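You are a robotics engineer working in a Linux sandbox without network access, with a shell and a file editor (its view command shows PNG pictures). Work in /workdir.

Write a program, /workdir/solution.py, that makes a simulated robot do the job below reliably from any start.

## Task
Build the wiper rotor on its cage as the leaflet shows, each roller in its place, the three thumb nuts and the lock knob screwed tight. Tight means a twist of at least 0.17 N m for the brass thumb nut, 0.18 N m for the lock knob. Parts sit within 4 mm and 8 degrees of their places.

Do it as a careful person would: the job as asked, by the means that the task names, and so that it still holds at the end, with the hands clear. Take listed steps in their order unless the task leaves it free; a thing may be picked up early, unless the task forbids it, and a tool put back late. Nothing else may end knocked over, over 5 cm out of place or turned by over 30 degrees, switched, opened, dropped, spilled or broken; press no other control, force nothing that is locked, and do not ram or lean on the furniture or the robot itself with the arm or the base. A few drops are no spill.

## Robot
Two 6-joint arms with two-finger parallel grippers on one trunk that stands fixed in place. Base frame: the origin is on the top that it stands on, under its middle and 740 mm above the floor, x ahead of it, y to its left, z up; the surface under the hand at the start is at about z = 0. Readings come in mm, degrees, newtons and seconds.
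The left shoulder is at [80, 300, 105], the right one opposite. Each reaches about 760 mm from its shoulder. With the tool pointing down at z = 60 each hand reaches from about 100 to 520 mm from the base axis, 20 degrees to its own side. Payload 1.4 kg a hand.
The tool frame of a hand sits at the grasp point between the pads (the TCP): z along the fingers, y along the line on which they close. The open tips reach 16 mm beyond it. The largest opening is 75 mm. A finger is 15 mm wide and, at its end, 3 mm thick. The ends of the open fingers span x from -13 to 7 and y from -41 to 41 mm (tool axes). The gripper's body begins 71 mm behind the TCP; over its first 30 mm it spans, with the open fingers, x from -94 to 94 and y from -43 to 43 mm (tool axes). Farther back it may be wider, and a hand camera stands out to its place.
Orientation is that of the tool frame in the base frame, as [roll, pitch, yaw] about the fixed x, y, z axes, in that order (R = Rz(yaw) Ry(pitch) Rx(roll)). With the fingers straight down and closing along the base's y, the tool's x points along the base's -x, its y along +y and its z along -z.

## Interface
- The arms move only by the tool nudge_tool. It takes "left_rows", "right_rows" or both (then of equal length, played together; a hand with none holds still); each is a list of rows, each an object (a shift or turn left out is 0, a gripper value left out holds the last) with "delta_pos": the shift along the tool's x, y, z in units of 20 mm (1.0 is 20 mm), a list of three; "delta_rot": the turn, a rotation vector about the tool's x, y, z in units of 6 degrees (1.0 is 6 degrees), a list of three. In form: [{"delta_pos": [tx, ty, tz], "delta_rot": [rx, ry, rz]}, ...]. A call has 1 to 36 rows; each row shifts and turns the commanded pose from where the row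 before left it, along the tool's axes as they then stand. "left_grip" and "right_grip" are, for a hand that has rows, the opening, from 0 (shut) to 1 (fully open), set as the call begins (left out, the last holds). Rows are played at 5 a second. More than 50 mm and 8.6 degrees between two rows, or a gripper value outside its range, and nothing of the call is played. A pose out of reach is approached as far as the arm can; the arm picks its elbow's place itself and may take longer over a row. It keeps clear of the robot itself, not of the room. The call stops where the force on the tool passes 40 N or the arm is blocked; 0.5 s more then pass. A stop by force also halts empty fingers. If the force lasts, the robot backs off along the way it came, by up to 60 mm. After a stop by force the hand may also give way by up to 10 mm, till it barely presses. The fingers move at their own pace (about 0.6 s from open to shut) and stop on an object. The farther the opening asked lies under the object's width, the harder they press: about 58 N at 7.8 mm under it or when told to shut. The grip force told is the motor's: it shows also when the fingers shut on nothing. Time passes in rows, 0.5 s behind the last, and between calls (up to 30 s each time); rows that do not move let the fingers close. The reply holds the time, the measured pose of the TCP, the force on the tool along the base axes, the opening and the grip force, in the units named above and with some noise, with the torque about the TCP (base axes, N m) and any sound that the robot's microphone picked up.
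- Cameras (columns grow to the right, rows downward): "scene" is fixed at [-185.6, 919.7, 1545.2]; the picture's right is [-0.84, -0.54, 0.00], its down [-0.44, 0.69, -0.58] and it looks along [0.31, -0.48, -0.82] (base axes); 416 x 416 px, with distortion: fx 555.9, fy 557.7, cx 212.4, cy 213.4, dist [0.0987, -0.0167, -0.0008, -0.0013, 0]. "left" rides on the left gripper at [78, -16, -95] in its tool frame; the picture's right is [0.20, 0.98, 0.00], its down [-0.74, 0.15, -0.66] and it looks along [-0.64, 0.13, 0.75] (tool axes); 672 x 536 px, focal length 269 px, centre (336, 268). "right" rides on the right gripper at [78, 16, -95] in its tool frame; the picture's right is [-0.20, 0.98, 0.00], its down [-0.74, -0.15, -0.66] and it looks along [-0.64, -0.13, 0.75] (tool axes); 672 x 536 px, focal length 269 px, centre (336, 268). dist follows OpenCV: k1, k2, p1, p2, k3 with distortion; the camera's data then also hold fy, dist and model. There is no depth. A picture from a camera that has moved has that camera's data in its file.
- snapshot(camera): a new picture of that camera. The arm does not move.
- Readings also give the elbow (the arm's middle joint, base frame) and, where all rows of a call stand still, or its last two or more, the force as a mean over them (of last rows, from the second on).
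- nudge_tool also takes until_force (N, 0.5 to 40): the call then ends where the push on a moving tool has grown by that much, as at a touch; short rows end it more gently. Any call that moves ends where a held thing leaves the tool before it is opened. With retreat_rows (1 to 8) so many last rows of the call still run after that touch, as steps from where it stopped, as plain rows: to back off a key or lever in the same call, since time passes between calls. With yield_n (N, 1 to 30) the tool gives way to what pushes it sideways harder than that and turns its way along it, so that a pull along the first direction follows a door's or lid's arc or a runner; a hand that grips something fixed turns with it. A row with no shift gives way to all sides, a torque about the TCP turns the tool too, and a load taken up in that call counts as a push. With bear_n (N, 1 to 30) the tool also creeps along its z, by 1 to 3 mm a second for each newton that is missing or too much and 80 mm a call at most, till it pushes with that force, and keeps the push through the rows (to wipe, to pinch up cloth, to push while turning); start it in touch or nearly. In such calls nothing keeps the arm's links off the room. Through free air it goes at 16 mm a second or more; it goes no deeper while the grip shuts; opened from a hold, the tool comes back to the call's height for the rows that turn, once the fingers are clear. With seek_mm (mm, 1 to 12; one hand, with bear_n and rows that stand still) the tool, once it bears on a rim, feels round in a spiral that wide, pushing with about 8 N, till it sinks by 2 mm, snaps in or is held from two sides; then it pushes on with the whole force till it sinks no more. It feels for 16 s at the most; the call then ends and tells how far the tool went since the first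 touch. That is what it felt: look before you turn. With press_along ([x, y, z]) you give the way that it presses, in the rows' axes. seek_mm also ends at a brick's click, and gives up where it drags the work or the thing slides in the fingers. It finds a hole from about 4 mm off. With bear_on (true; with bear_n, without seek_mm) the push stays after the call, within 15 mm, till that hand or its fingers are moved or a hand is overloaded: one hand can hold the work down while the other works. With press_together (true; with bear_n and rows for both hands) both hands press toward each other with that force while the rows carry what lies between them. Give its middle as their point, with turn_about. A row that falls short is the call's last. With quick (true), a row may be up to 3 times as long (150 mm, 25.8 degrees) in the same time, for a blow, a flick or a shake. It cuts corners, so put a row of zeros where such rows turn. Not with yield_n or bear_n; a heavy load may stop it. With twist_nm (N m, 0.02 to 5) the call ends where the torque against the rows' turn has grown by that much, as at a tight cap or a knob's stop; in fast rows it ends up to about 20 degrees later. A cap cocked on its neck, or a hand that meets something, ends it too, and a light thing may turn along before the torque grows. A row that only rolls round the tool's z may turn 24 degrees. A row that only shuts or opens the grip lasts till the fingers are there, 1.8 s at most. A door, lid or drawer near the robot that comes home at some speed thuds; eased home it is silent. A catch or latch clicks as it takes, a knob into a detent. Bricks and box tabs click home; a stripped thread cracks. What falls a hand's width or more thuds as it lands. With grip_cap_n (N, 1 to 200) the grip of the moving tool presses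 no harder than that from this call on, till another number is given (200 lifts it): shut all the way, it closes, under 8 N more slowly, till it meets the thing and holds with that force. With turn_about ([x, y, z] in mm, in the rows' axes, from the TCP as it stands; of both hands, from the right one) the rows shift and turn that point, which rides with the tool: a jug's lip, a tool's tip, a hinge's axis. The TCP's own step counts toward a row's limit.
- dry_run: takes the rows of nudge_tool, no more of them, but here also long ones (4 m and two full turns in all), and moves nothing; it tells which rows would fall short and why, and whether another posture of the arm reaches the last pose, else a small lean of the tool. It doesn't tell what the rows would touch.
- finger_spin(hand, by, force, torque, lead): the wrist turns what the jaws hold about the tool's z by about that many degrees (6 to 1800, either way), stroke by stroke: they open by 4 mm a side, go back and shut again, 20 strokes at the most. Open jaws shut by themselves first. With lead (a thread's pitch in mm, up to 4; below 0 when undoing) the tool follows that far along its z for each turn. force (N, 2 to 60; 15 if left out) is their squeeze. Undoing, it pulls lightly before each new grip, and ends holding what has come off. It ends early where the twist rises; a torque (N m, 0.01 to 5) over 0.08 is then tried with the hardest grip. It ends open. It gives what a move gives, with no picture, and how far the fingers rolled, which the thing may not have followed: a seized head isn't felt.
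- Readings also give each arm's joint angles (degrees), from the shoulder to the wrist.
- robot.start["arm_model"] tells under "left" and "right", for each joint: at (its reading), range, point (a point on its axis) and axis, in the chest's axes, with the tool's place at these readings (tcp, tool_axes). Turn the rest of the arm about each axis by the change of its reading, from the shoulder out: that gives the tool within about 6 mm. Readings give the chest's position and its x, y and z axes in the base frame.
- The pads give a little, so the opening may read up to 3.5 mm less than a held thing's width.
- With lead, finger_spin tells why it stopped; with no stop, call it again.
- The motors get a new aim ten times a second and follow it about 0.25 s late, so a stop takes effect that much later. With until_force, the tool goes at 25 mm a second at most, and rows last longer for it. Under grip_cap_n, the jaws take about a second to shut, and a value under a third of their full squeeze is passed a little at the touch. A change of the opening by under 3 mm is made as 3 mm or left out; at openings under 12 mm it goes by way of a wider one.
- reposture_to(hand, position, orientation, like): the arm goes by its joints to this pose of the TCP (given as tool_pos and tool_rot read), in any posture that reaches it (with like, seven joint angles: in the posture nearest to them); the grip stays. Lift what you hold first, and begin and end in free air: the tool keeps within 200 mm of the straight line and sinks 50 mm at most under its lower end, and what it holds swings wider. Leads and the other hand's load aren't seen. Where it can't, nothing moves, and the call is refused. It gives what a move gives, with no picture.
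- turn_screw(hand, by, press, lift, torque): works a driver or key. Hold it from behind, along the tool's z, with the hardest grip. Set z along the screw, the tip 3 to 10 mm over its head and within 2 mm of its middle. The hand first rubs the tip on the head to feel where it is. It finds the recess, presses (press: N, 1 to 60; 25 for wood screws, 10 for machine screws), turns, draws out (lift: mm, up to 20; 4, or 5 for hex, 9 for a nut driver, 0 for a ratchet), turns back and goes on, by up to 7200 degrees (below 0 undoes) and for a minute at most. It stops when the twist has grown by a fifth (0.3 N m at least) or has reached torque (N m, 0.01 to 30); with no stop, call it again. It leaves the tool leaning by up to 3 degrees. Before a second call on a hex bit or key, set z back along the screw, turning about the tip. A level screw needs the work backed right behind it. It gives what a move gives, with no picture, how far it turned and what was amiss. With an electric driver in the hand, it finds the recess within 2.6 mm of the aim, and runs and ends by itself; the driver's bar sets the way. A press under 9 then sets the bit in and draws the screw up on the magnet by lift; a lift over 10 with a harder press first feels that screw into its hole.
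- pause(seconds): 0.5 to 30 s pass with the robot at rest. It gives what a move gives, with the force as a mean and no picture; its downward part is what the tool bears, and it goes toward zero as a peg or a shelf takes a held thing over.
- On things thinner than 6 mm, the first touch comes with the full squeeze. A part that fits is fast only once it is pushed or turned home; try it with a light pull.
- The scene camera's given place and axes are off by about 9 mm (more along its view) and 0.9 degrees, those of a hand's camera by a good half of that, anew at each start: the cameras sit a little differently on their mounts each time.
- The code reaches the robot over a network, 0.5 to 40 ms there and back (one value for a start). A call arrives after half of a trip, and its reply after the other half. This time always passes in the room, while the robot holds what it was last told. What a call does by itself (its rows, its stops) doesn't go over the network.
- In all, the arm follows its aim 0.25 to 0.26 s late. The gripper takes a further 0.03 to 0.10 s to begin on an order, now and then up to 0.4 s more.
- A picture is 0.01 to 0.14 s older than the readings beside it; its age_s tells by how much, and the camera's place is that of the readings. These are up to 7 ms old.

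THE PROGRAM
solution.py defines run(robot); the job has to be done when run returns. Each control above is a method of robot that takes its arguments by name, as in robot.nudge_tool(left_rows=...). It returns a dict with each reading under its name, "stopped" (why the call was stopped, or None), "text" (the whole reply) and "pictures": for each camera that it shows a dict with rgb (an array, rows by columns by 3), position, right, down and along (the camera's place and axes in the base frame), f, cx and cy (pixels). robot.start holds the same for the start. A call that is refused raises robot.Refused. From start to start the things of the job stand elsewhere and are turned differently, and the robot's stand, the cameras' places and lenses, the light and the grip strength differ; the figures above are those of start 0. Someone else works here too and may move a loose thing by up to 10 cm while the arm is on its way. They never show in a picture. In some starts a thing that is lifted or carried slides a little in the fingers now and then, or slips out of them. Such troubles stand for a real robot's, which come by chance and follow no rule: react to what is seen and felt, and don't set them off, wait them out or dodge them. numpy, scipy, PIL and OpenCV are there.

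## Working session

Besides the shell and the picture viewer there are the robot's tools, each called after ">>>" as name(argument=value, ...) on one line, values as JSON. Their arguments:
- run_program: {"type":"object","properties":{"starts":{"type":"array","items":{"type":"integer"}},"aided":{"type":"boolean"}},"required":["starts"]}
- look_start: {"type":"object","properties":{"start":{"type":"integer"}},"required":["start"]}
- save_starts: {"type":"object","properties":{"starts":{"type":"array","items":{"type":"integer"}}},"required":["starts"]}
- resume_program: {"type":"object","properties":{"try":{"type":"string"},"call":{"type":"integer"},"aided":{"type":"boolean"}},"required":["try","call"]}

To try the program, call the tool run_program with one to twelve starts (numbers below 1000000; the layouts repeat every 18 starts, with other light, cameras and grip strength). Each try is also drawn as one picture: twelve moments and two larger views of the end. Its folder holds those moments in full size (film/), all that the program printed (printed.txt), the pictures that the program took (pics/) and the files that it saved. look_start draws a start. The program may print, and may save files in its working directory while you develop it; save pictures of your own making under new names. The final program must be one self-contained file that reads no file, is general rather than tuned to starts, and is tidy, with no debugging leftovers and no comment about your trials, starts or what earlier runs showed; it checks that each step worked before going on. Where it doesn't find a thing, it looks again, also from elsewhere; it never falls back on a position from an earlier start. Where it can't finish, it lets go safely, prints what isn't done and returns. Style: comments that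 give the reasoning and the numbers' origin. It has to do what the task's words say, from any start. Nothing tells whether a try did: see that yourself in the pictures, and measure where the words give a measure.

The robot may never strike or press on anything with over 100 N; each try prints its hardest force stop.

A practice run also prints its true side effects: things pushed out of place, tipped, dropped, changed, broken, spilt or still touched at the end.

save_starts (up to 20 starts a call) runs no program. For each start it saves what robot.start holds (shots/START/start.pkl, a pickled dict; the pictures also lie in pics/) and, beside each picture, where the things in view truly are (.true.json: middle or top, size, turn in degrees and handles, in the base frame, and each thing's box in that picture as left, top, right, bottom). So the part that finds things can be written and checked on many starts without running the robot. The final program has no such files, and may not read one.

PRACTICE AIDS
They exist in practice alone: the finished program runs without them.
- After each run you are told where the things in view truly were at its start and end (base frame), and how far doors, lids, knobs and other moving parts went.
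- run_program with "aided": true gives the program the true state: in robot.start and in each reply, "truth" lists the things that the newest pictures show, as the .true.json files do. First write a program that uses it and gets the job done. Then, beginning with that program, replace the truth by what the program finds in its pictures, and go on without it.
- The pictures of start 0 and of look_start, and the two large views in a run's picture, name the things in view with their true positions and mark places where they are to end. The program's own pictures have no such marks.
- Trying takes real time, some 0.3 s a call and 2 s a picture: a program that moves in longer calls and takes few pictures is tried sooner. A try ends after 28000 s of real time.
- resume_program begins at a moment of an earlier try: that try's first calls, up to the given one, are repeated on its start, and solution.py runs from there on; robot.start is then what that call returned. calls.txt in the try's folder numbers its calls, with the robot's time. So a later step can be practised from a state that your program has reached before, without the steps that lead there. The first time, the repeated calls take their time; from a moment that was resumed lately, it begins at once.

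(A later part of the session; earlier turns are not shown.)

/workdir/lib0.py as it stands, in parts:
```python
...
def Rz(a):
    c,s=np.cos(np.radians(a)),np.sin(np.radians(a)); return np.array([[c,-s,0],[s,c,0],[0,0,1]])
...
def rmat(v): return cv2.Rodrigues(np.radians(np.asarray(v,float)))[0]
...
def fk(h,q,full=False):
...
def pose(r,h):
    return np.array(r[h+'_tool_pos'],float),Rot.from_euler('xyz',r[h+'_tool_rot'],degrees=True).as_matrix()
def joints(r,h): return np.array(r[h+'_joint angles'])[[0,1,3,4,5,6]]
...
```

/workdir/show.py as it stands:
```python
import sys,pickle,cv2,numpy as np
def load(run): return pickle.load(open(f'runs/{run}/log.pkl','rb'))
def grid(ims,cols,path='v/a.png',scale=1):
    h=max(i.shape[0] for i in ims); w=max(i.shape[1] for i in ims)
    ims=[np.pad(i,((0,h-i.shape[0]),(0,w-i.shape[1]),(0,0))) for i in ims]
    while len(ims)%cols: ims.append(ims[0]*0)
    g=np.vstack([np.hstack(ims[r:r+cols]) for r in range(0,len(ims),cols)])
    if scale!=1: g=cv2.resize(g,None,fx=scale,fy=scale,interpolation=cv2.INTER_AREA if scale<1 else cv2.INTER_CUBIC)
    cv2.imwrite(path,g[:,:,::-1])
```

View /workdir/v/a.png

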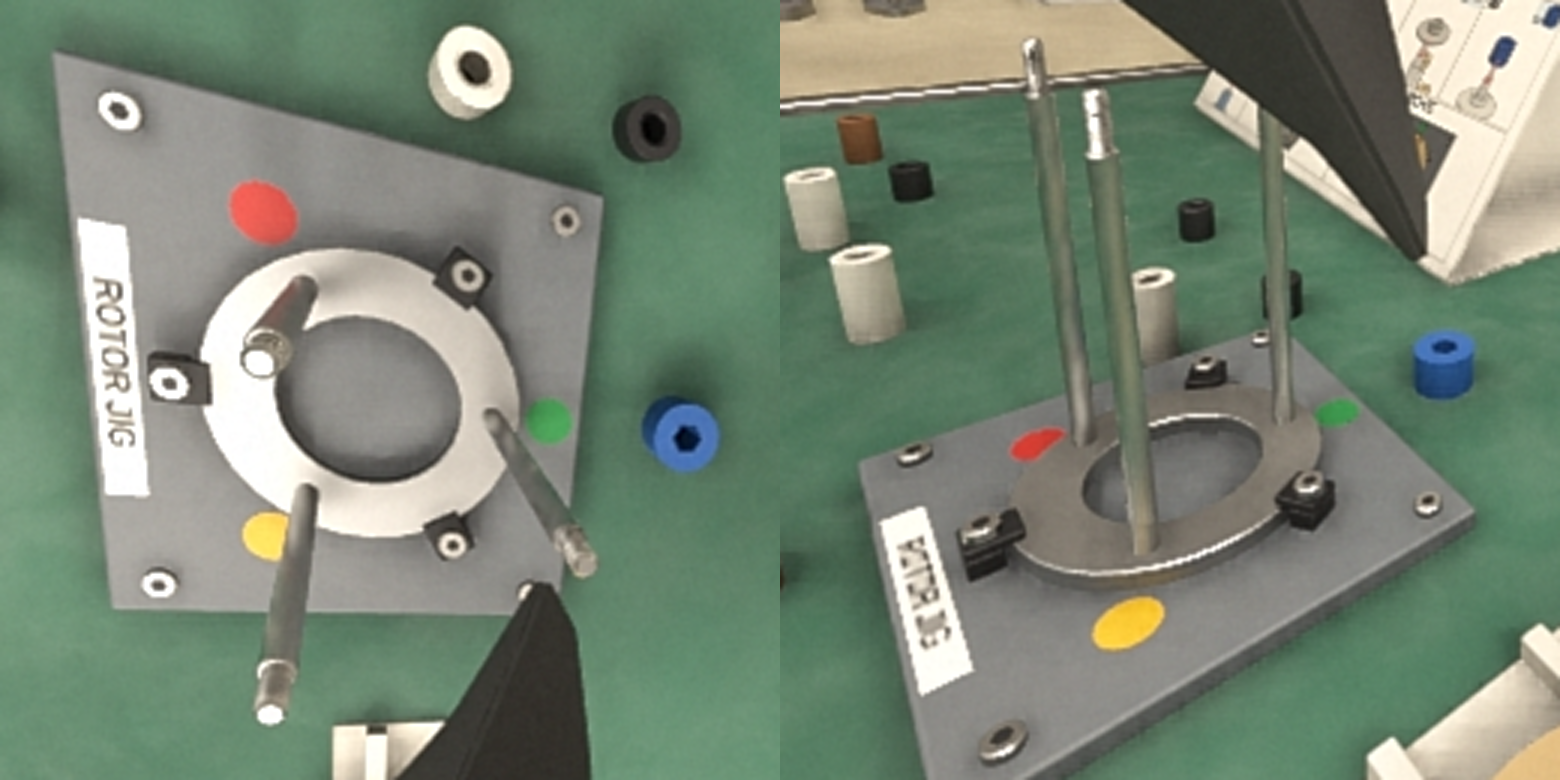

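```bash
cd /workdir; cat > an1.py <<'EOF'
from show import *
from lib0 import *
from scipy.optimize import least_squares
def feats(rgb):
    f=cv2.GaussianBlur(rgb.astype(np.float32),(0,0),0.7)+4
    g=(f[...,1]>1.2*f[...,0])&(f[...,1]>1.03*f[...,2])&(f[...,1]>40)
    t=np.median(f[g],axis=0)
    L=np.log(f/t*np.array([72,118,92],np.float32))
    return L[...,0]-L[...,1],L[...,2]-L[...,1],L[...,1]-np.log(118),t
def blobs(m,amin=15):
    n,lab,st,c=cv2.connectedComponentsWithStats(m.astype(np.uint8))
    return [(c[i],st[i,4]) for i in range(1,n) if st[i,4]>=amin]
def mount(l):
    p,R=pose(l['r'],l['cam']); pic=l['pic']
    return R.T@(pic['position']-p), np.array([pic['right'],pic['down'],pic['along']])@R
if __name__=='__main__':
    for s in range(3):
        L=load(f'005_start{s}')
        for h in ('right','left'):
            C=[l for l in L if l['tag']=='cal' and l['cam']==h]
            c0=np.mean([mount(l)[0] for l in C],0); M0=Rot.from_matrix([mount(l)[1] for l in C]).mean().as_matrix()
            D=[]
            jig=np.array([(375,-70),(385,15),(360,-160)][s])
            for l in C:
                u,v,lg,t=feats(l['pic']['rgb'])
                D.append((joints(l['r'],h),[np.array([b[0] for b in blobs(m)]).reshape(-1,2) for m in ((u>.85)&(abs(v)<.35),(v<-.8)&(u>.05)&(u<.45)&(lg>.2),(v>.35)&(u<-.3))]))
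            blue=[t['centre'] for l in L for t in l['truth'] if t['name']=='hex coupling'][0]
            def res(x,raw=False):
                out=[]
                for q,B in D:
                    p,R=fk(h,q+x[:6]); c=p+R@(c0+x[6:9]); Rc=rmat(x[9:12])@M0@R.T
                    for P,b in zip((np.r_[x[12:14],8],np.r_[x[14:16],8],np.array(blue)),B):
                        w=Rc@(P-c); uv=w[:2]/w[2]*269.4+[335.5,267.5]
                        e=b-uv if len(b) else np.array([[60.,60]])
                        out.append(e[np.argmin(np.hypot(*e.T))])
                out=np.array(out)
                if raw: return out
                return np.r_[out.ravel(),x[:6]/3,x[6:9]/5,x[9:12]/.5]
            x=np.r_[np.zeros(12),jig+[-30,52],jig+[-30,-52]]
            for fs in (15,6,2,1):
                x=least_squares(res,x,loss='cauchy',f_scale=fs,max_nfev=20).x
            e=np.hypot(*res(x,True).T)
            print(s,h,c0,x,'med',np.percentile(e,[25,50,75]),np.hypot(*(x[12:14]-x[14:16])))
            pickle.dump((x,c0,M0),open(f'v/cal{s}{h}.pkl','wb'))
EOF
time python3 an1.py
```

```text
0 right [ 77.5  15.9 -94.6] [  -2.    -0.3    0.5    2.7   -2.     1.6   -1.    -2.5   11.8    0.2   -0.1   -1.3  342.   -11.   341.9 -119.6] med [0.9 1.8 7.2] 108.59603014049375
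0 left [ 77.7 -16.3 -95.2] [   0.2    1.4   -0.6    0.2    1.6    1.2   -0.2    0.9   -0.2    1.     0.1    0.2  345.4  -16.3  348.6 -122.3] med [ 1.5  4.  84.9] 106.03832967610049
1 right [ 78.2  16.8 -95.3] [ -0.6   1.   -0.3   1.1   1.5   0.1  -7.2  -2.9   2.2   0.6  -0.2  -1.2 346.3  82.4 346.1 -26.3] med [ 1.   1.6 12.7] 108.71522097158174
1 left [ 77.7 -16.1 -95.2] [ -0.3  -2.8   1.2  -0.1  -0.1   0.9   3.8   2.9  -7.    0.1  -0.6  -0.1 349.1  76.8 351.5 -36.6] med [ 1.2  4.  84.9] 113.46440715936761
2 right [ 77.6  16.3 -95.2] [ -38.8    0.1    0.9   -1.7    0.7    1.    -3.9   -0.5   -8.8    0.4   -0.2   -0.2  396.1 -337.1  328.9 -420.8] med [ 0.7  4.1 84.9] 107.28796592800727
2 left [ 77.7 -16.2 -95. ] [   0.1    0.1    0.3    0.3    0.1    2.4   -0.3    1.2    2.5    0.2   -0.     0.1  346.6 -122.4  349.  -232. ] med [ 1.  84.9 84.9] 109.66907536614448
real	0m13.526s
user	0m13.434s
sys	0m0.405s
```

```bash
cd /workdir; python3 - <<'EOF'
from show import *
L=load('005_start0')
F=[l for l in L if l['tag']=='finger']
print([l['r'][l['cam']+'_finger_gap'] for l in F])
def g(im): return (255*(im/255.)**0.6).astype(np.uint8)
def z(im,x0,y0,x1,y1,k):
    o=cv2.resize(g(im)[y0:y1,x0:x1],None,fx=k,fy=k,interpolation=cv2.INTER_CUBIC)
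    return o
grid([z(F[i]['pic']['rgb'],0,200,672,536,2) for i in (0,2)],1)
grid([z(F[i]['pic']['rgb'],0,200,672,536,2) for i in (6,10)],1,'v/b.png')
EOF
```

```text
[75.1, 55.9, 38.1, 18.9, 0.0, 75.1, 75.1, 55.9, 38.1, 18.9, 0.0, 74.7]
```

View /workdir/v/a.png

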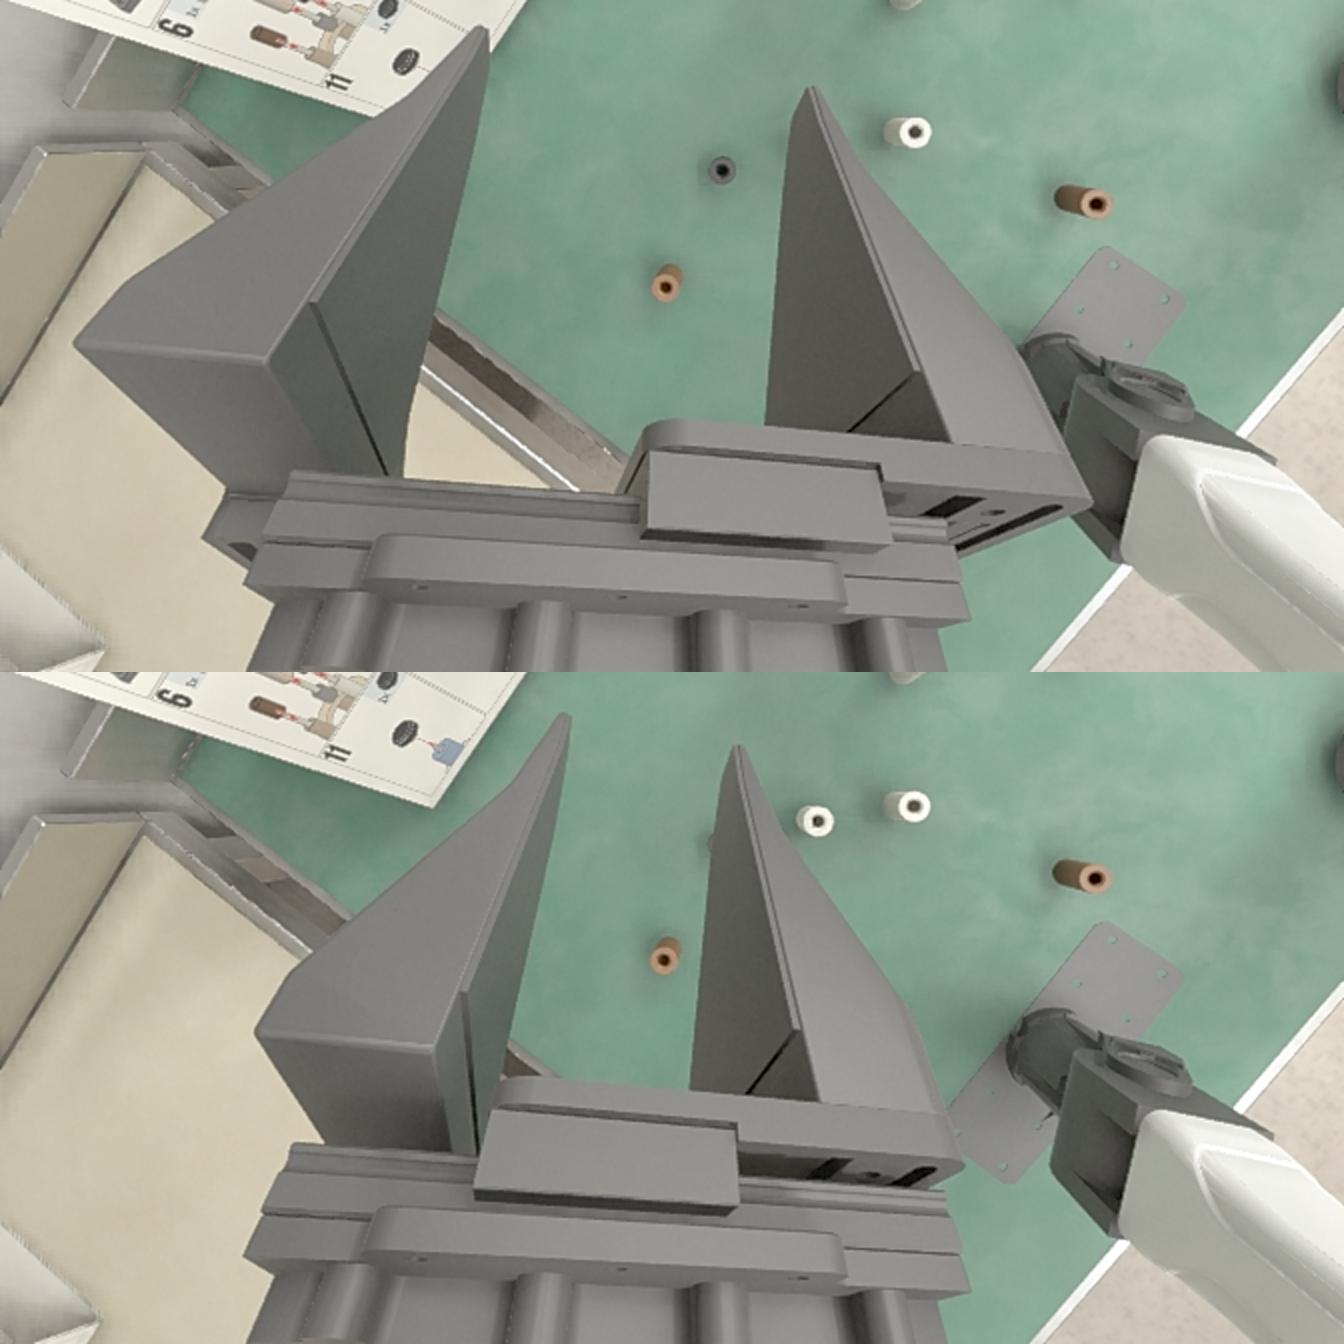

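View /workdir/v/b.png

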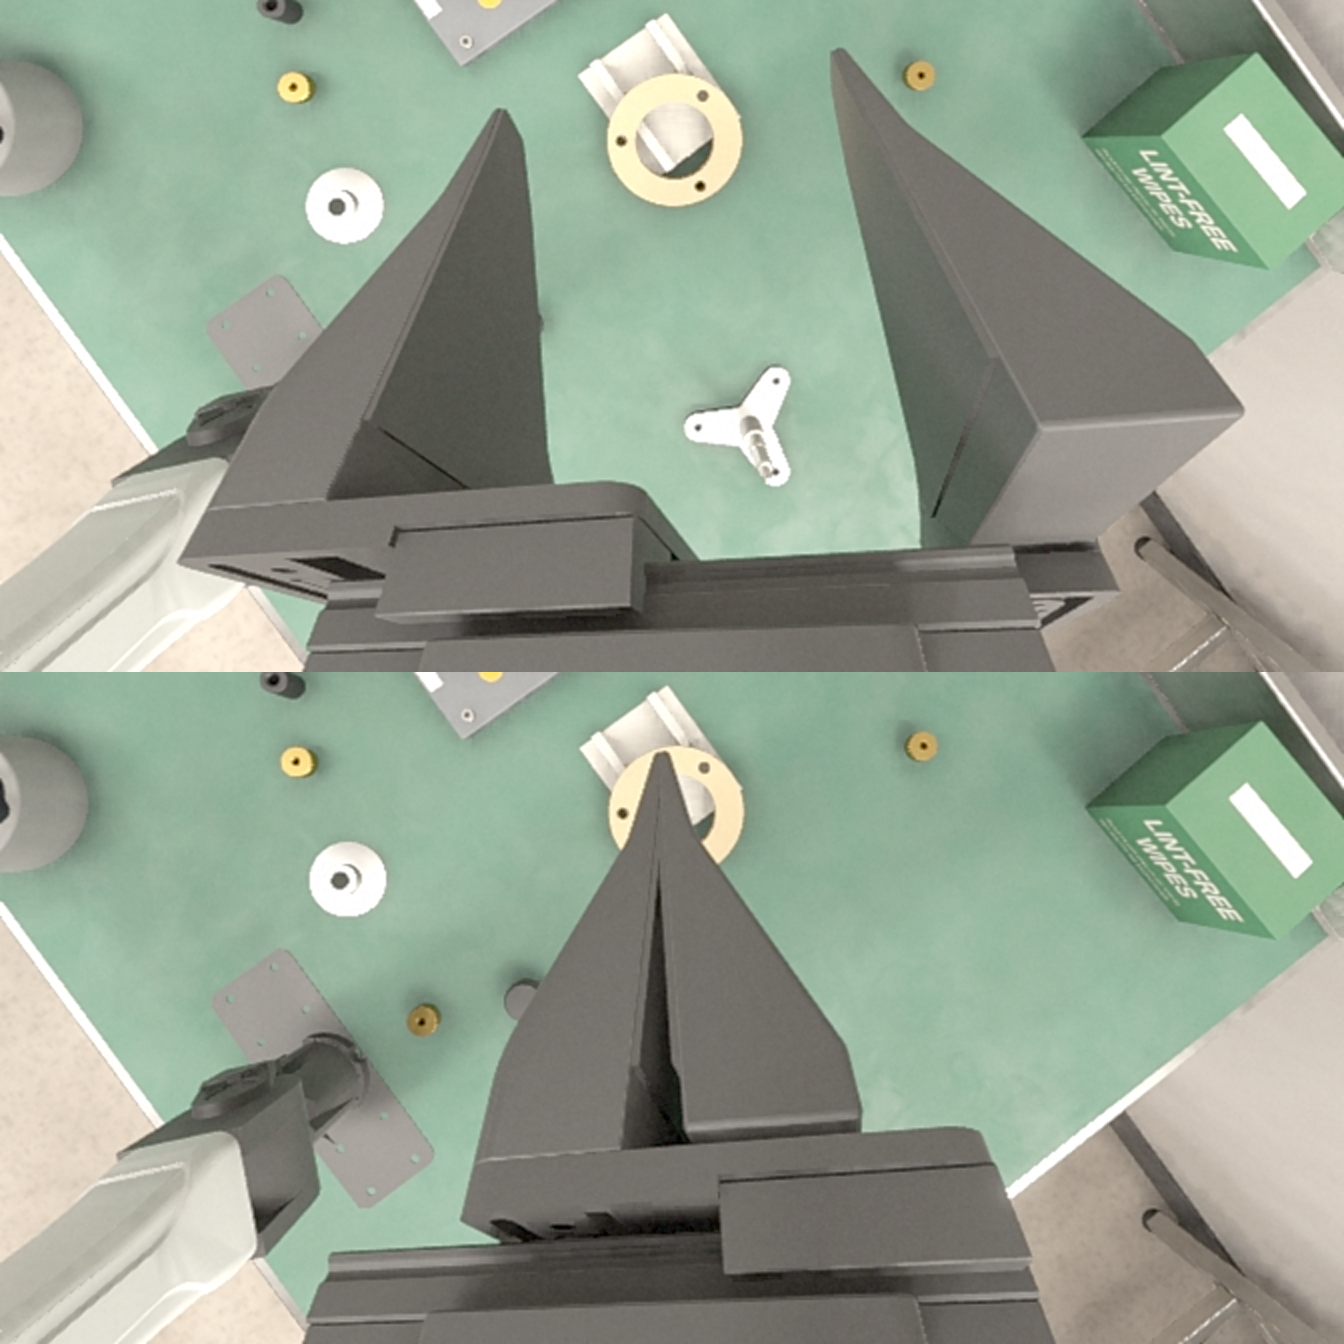

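```bash
cd /workdir; python3 - <<'EOF'
from lib0 import *
c0=np.array([77.8,-16.2,-95.2]); M=np.array([[.203,.979,0],[-.739,.153,-.656],[-.642,.133,.755]])
def ray(p): 
    u=(p[0]+.5)/2-.5; v=(p[1]+.5)/2-.5+200
    d=M.T@[(u-335.5)/269.4,(v-267.5)/269.4,1]; return d/np.linalg.norm(d)
def tri(a,b,s):
    A=np.zeros((3,3));B=np.zeros(3)
    for p,g in ((a,75.1),(b,38.1)):
        d=ray(p); Q=np.eye(3)-np.outer(d,d); A+=Q; B+=Q@(c0-[0,s*g/2,0])
    return np.linalg.solve(A,B)
for n,a,b,s in (('tipA',(482,28),(565,42),-1),('knee',(410,97),(515,106),-1),('knee2',(128,280),(292,300),-1),('outer base',(76,343),(256,360),-1),('inner base',(268,360),(436,374),-1),('pad top',(313,303),(464,320),-1),('pad back',(390,476),(478,480),-1),
   ('tipB',(812,87),(739,72),1),('back tip',(793,120),(723,100),1),('outer base',(1090,498),(965,493),1),('pad top',(920,371),(800,357),1),('carr',(650,450),(497,436),1),('carr2',(640,540),(474,528),1),('back',(766,425),(691,418),1)):
    print(n,tri(a,b,s))
EOF
```

```text
tipA [ 9.4 -7.9 11.9]
knee [ 11.5 -13.  -16.8]
knee2 [ 10.  -31.4 -57.8]
outer base [  8.9 -31.9 -65.2]
inner base [  9.9 -11.7 -65.4]
pad top [  9.4 -10.6 -57.8]
pad back [-64.1 -11.6 -55.3]
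tipB [ 9.8 -4.8 11.3]
back tip [ 2.  -7.1  8.5]
outer base [  7.3  17.8 -72.9]
pad top [  9.3  -2.5 -58.3]
carr [  6.  -41.6 -70.4]
carr2 [  3.5 -42.  -78.9]
back [-52.1  -3.7 -43. ]
```

```bash
cd /workdir; cat > an2.py <<'EOF'
from an1 import *
import sys
def circle(c,r,n):
    a=(np.arange(n)+.5)*2*np.pi/n; return np.c_[c[0]+r*np.cos(a),c[1]+r*np.sin(a),np.full(n,c[2])],np.c_[-np.sin(a),np.cos(a),0*a]
def seg(a,b,n):
    t=(np.arange(n)+1)/(n+1); a=np.array(a,float);b=np.array(b,float)
    return a+t[:,None]*(b-a),np.tile((b-a)/np.linalg.norm(b-a),(n,1))
def sides(c,r,z0,z1,eye,n):
    d=eye[:2]-c[:2]; a=np.arctan2(d[1],d[0]); b=np.arccos(min(1,r/max(1e-6,np.hypot(*d))))
    return [seg([c[0]+r*np.cos(k),c[1]+r*np.sin(k),z0],[c[0]+r*np.cos(k),c[1]+r*np.sin(k),z1],n) for k in (a+b,a-b)]
def hidden(P,eye,cyl):
    cyl=np.array(cyl); d=eye-P; o=P[:,None,:2]-cyl[None,:,:2]
    A=(d[:,:2]**2).sum(1)[:,None]+1e-9; B=(o*d[:,None,:2]).sum(2); C=(o**2).sum(2)-cyl[:,2]**2
    D=B*B-A*C; s=np.sqrt(np.maximum(D,0)); t0=(-B-s)/A; t1=(-B+s)/A
    dz=d[:,2:3]+1e-9; u0=(cyl[:,3]-P[:,2:3])/dz; u1=(cyl[:,4]-P[:,2:3])/dz
    lo=np.maximum(np.maximum(t0,np.minimum(u0,u1)),0); hi=np.minimum(np.minimum(t1,np.maximum(u0,u1)),1)
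    return ((D>0)&(hi>lo)).any(1)
DIM=dict(px0=-85,px1=75,py=75,pz=8,dr=62,dR=9,lx0=-80,lx1=-64,ly=45,ro=47,ri=28,rz=14,rr=38,rR=4,rtop=156,tR=3,ttop=170,R=10,bore=4.5,f=269.4,k1=0)
def model(D,jig,parts,eye):
    E=[]; names=[]; Rj=Rz(jig[2]); o=np.r_[jig[:2],0]; W=lambda p:o+Rj@np.array(p,float); cyl=[]
    def add(n,e): E.append(e); names.extend([n]*len(e[0]))
    c=[(D['px0'],-D['py']),(D['px1'],-D['py']),(D['px1'],D['py']),(D['px0'],D['py'])]
    for i in range(4): add('plate',seg(W([*c[i],D['pz']]),W([*c[(i+1)%4],D['pz']]),24))
    c=[(D['lx0'],-D['ly']),(D['lx1'],-D['ly']),(D['lx1'],D['ly']),(D['lx0'],D['ly'])]
    for i in range(4): add('label',seg(W([*c[i],D['pz']]),W([*c[(i+1)%4],D['pz']]),14 if i%2 else 3))
    add('ro',circle(W([0,0,D['rz']]),D['ro'],48)); add('ri',circle(W([0,0,D['rz']]),D['ri'],32))
    for a in (0,120,240):
        u=Rz(a)[:,0]; add('dot',circle(W(u*D['dr']+[0,0,D['pz']]),D['dR'],16)); c=W(u*D['rr'])
        for e in sides(c,D['rR'],20,D['rtop'],eye,16): add('rod',e)
        for e in sides(c,D['tR'],D['rtop'],D['ttop'],eye,3): add('tip',e)
        add('tiptop',circle(c+[0,0,D['ttop']],D['tR']-.7,8))
        add('shoulder',circle(c+[0,0,D['rtop']],D['rR'],10))
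        cyl+=[[*c[:2],D['rR']-.3,0,D['rtop']-.3],[*c[:2],D['tR']-.3,0,D['ttop']-.3],[*W(Rz(a+60)[:,0]*52)[:2],9,0,19]]
    for (x,y,h) in parts:
        c=np.array([x,y,0.]); add('top',circle(c+[0,0,h],D['R'],16)); add('bore',circle(c+[0,0,h],D['bore'],8))
        for e in sides(c,D['R'],2,h,eye,5): add('side',e)
        cyl.append([x,y,D['R']-.3,0,h-.3])
    return np.vstack([e[0] for e in E]),np.vstack([e[1] for e in E]),np.array(names),cyl
def proj(P,c,Rc,D):
    w=(P-c)@Rc.T; x=w[:,:2]/np.maximum(w[:,2:],1); x=x*(1+D['k1']*(x**2).sum(1,keepdims=True)); return x*D['f']+[335.5,267.5],w[:,2]
def measure(img,uv,n,L):
    t=np.arange(-L-1,L+1.01,.5); tg=n[:,::-1]*[1,-1]
    pr=0
    for k in (-.7,0,.7):
        g=(uv[:,None]+t[None,:,None]*n[:,None]+k*tg[:,None]).astype(np.float32)
        pr=pr+cv2.remap(img,g[...,0],g[...,1],cv2.INTER_CUBIC,borderMode=cv2.BORDER_REPLICATE)/3
    m=np.linalg.norm(pr[:,2:]-pr[:,:-2],axis=2); t=t[1:-1]
    pk=(m[:,1:-1]>=m[:,2:])&(m[:,1:-1]>=m[:,:-2]); sc=pk*np.minimum(m[:,1:-1],40)*np.exp(-.5*(t[1:-1]/(.6*L))**2)
    i=sc.argmax(1)+1; k=np.arange(len(i)); a,b,c=m[k,i-1],m[k,i],m[k,i+1]
    off=t[i]+.25*(a-c)/np.minimum(a-2*b+c,-1e-6)
    return off,np.where(sc.max(1)>0,b,0)
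def gmask(C):
    g=np.array([l['pic']['rgb'].max(2) for l in C]); m=(np.percentile(np.abs(np.diff(np.array([feats(l['pic']['rgb'])[0] for l in C]),axis=0)),80,axis=0)<.13)&(np.median(g,0)<90)
    m=cv2.morphologyEx(m.astype(np.uint8),cv2.MORPH_CLOSE,np.ones((5,5),np.uint8)); m[:200]=0
    return cv2.dilate(m,np.ones((9,9),np.uint8))>0
def edges(V,D,jig,parts,L):
    P,T,N,cyl=model(D,jig,parts,V['c']); uv,z=proj(P,V['c'],V['R'],D); tg=proj(P+T*.1,V['c'],V['R'],D)[0]-uv
    n=tg[:,::-1]*[1,-1]/(np.linalg.norm(tg,axis=1,keepdims=True)+1e-9)
    ok=(z>30)&(uv>4).all(1)&(uv<[667,531]).all(1)&(np.linalg.norm(P-V['c'],axis=1)<520)
    ok[ok]=~V['mask'][uv[ok,1].astype(int),uv[ok,0].astype(int)]
    ok[ok]=~hidden(P[ok],V['c'],cyl)
    i=np.flatnonzero(ok); off,m=measure(V['img'],uv[i],n[i],L); g=m>9
    V['i']=i[g]; V['n']=n[i][g]; V['e']=(uv[i]+off[:,None]*n[i])[g]; V['w']=np.minimum(1,m[g]/30); V['N']=N[i][g]; V['uv']=uv[i]
    return P
def posefit(V,D,jig,parts,Ls):
    for L in Ls:
        P=edges(V,D,jig,parts,L)[V['i']]
        def res(x): return V['w']*((proj(P,V['c']+x[:3],rmat(x[3:])@V['R'],D)[0]-V['e'])*V['n']).sum(1)
        x=least_squares(lambda x:np.r_[res(x),x[:3]/3,x[3:]],np.zeros(6),loss='cauchy',f_scale=L/4,max_nfev=8).x
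        V['c']=V['c']+x[:3]; V['R']=rmat(x[3:])@V['R']
    V['res']=res(x*0)
def draw(V,k=2):
    im=cv2.resize(V['img'].astype(np.uint8),None,fx=k,fy=k,interpolation=cv2.INTER_CUBIC)
    for p in V['uv']: cv2.circle(im,tuple(np.round((p+.5)*k-.5).astype(int).tolist()),1,(255,0,255),-1)
    return im
def views(s,h):
    L=load(f'005_start{s}'); C=[l for l in L if l['tag']=='cal' and l['cam']==h]
    x,c0,M0=pickle.load(open(f'v/cal{s}{h}.pkl','rb')); mask=gmask(C); Vs=[]
    for l in C:
        q=joints(l['r'],h); p,R=fk(h,q+x[:6]); Vs.append(dict(img=l['pic']['rgb'].astype(np.float32),mask=mask,c=p+R@(c0+x[6:9]),R=rmat(x[9:12])@M0@R.T,q=q,r=l['r'],h=h,cmd=l['cmd'][h]))
    parts=sorted({(t['centre'][0],t['centre'][1],t['size'][2]) for l in L for t in l['truth'] if 'roller' in t['name']})
    m=(x[12:14]+x[14:16])/2; d=x[12:14]-x[14:16]; yaw=np.degrees(np.arctan2(d[1],d[0]))-90
    return Vs,np.r_[m+31*Rz(yaw)[:2,0],yaw],np.array(parts)
if __name__=='__main__':
    Vs,jig,parts=views(0,'right'); print(jig)
    ims=[]
    for i in (3,10,2,9):
        posefit(Vs[i],DIM,jig,parts,(4,3,2)); ims.append(draw(Vs[i])[:660])
    grid(ims[:2],1)
EOF
time python3 an2.py
```

```text
[373.  -65.3  -0. ]
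real	0m3.660s
user	0m3.041s
sys	0m0.563s
```

View /workdir/v/a.png

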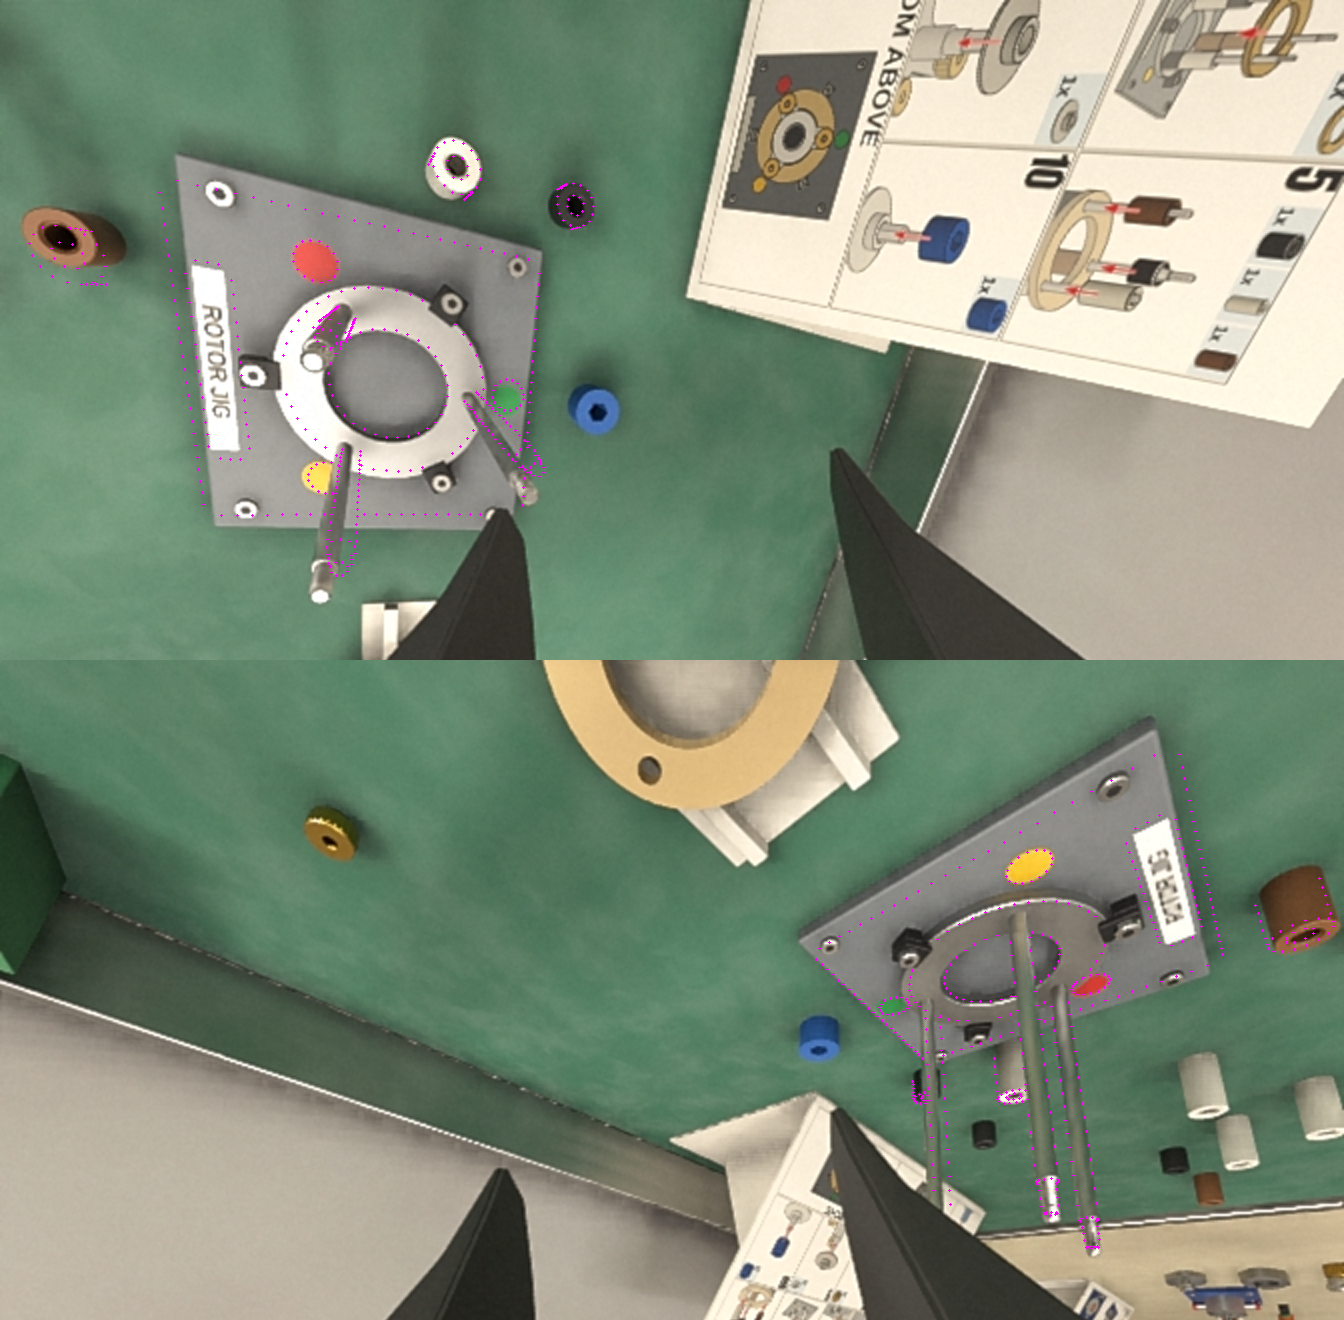

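```bash
cd /workdir; cat > an3.py <<'EOF'
from an2 import *
import an2
np.set_printoptions(precision=2)
def ba(Vs,D,jig,parts,parts0,keys,L):
    ng=len(keys)+3+2*len(parts); H=np.zeros((ng,ng)); g=np.zeros(ng); keep=[]; allr=[]; alln=[]
    for V in Vs:
        P=edges(V,D,jig,parts,L)[V['i']]
        f=lambda P,c,R,D: ((proj(P,c,R,D)[0]-V['e'])*V['n']).sum(1)
        r=f(P,V['c'],V['R'],D); allr.append(r); alln.append(V['N'])
        Jp=np.array([(f(P,V['c']+x[:3],rmat(x[3:])@V['R'],D)-r)/.01 for x in np.eye(6)*.01]).T
        Jg=[]
        for k in keys:
            e=1e-4 if k=='k1' else .01
            D2=dict(D); D2[k]+=e; Jg.append((f(model(D2,jig,parts,V['c'])[0][V['i']],V['c'],V['R'],D2)-r)/e)
        for x in np.eye(3)*.01: Jg.append((f(model(D,jig+x,parts,V['c'])[0][V['i']],V['c'],V['R'],D)-r)/.01)
        n0=len(model(D,jig,[],V['c'])[0]); pid=(V['i']-n0)//34
        dx=[(f(P+e,V['c'],V['R'],D)-r)/.01 for e in np.eye(3)[:2]*.01]
        for j in range(len(parts)):
            for a in (0,1): Jg.append(dx[a]*(pid==j))
        Jg=np.array(Jg).T; w=V['w']**2/(1+(r/(L/5))**2)/.3**2
        A=Jp.T@(w[:,None]*Jp)+np.diag([1/25]*3+[1]*3); B=Jp.T@(w[:,None]*Jg); b=Jp.T@(w*r); Ai=np.linalg.inv(A)
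        H+=Jg.T@(w[:,None]*Jg)-B.T@Ai@B; g+=Jg.T@(w*r)-B.T@Ai@b; keep.append((Ai,B,b)); V['cov']=Ai; V['rms']=np.median(abs(r))
    k=len(keys)+3; H+=np.diag([.05]*k+[11]*(ng-k)); g[k:]+=11*(parts-parts0)[:,:2].ravel()
    x=-np.linalg.solve(H,g)
    for V,(Ai,B,b) in zip(Vs,keep):
        y=-Ai@(b+B@x); V['c']=V['c']+y[:3]; V['R']=rmat(y[3:])@V['R']
    for i,kk in enumerate(keys): D[kk]+=x[i]
    jig+=x[k-3:k]; parts[:,:2]+=x[k:].reshape(-1,2)
    return np.concatenate(allr),np.concatenate(alln)
if __name__=='__main__':
    D=dict(DIM); D.update(px0=-80,px1=80,py=85,lx0=-78,lx1=-62,ly=42,rr=37,ttop=173,rtop=157)
    Vs,jig,parts=views(0,'right'); parts0=parts.copy()
    keys=[k for k in D if k not in ('f','k1')]
    for V in Vs: posefit(V,D,jig,parts,(6,4))
    for L in (6,6,5,4,4,3,3,2,2,2):
        r,n=ba(Vs,D,jig,parts,parts0,keys if L>2 else list(D),L); print(L,np.median(abs(r)),jig)
    print({k:round(float(v),3) for k,v in D.items()}); print((parts-parts0)[:,:2].T)
    print({k:(int((n==k).sum()),round(float(np.median(abs(r[n==k]))),2)) for k in set(n)})
    print(np.array([V['rms'] for V in Vs]))
    grid([draw(Vs[i])[:660] for i in (3,10)],1)
    pickle.dump(D,open('v/D.pkl','wb'))
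EOF
time python3 an3.py
```

```text
6 1.0153853837960458 [373.09 -66.49  -0.17]
6 0.7573755271761609 [373.27 -67.47  -0.3 ]
5 0.5752338955414437 [373.39 -68.16  -0.41]
4 0.4743466406008424 [373.51 -68.66  -0.45]
4 0.4072256929955894 [373.69 -69.18  -0.44]
3 0.3565686961751504 [373.87 -69.53  -0.4 ]
3 0.3273201179714502 [374.02 -69.77  -0.34]
2 0.2893058864774217 [374.08 -69.93  -0.34]
2 0.2715877829765915 [374.11 -69.91  -0.32]
2 0.2624366519398464 [374.16 -69.87  -0.29]
{'px0': -79.273, 'px1': 73.847, 'py': 84.43, 'pz': 10.343, 'dr': 61.87, 'dR': 8.92, 'lx0': -77.182, 'lx1': -65.784, 'ly': 42.105, 'ro': 49.579, 'ri': 28.652, 'rz': 17.978, 'rr': 38.854, 'rR': 3.404, 'rtop': 155.696, 'tR': 2.082, 'ttop': 172.453, 'R': 9.868, 'bore': 4.268, 'f': 267.227, 'k1': -0.004}
[[ 0.    0.61 -0.02  0.39 -0.21  0.05 -0.11  0.   -0.19 -0.55 -0.11  0.06]
 [ 0.    0.25 -0.24 -0.21  0.2   0.11  0.03  0.    0.05 -0.34 -0.53  0.57]]
{np.str_('ri'): (1352, 0.17), np.str_('rod'): (4040, 0.49), np.str_('top'): (3305, 0.26), np.str_('tiptop'): (846, 0.52), np.str_('dot'): (2043, 0.39), np.str_('tip'): (647, 0.62), np.str_('side'): (2020, 0.14), np.str_('ro'): (1667, 0.22), np.str_('plate'): (4289, 0.17), np.str_('label'): (1611, 0.18), np.str_('bore'): (1654, 0.3), np.str_('shoulder'): (879, 0.56)}
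[0.23 0.26 0.26 0.45 0.24 0.23 0.21 0.2  0.2  0.3  0.25 0.39 0.29 0.27 0.26 0.26 0.52 0.28 0.46 0.26 0.33 0.21 0.2  0.23 0.23 0.32 0.25 0.26 0.25 0.3  0.29 0.27 0.29 0.23 0.23 0.3  0.29 0.25 0.24
 0.22 0.25 0.29 0.31 0.26 0.27 0.23 0.23 0.23]
real	0m33.601s
user	1m2.965s
sys	0m0.463s
```

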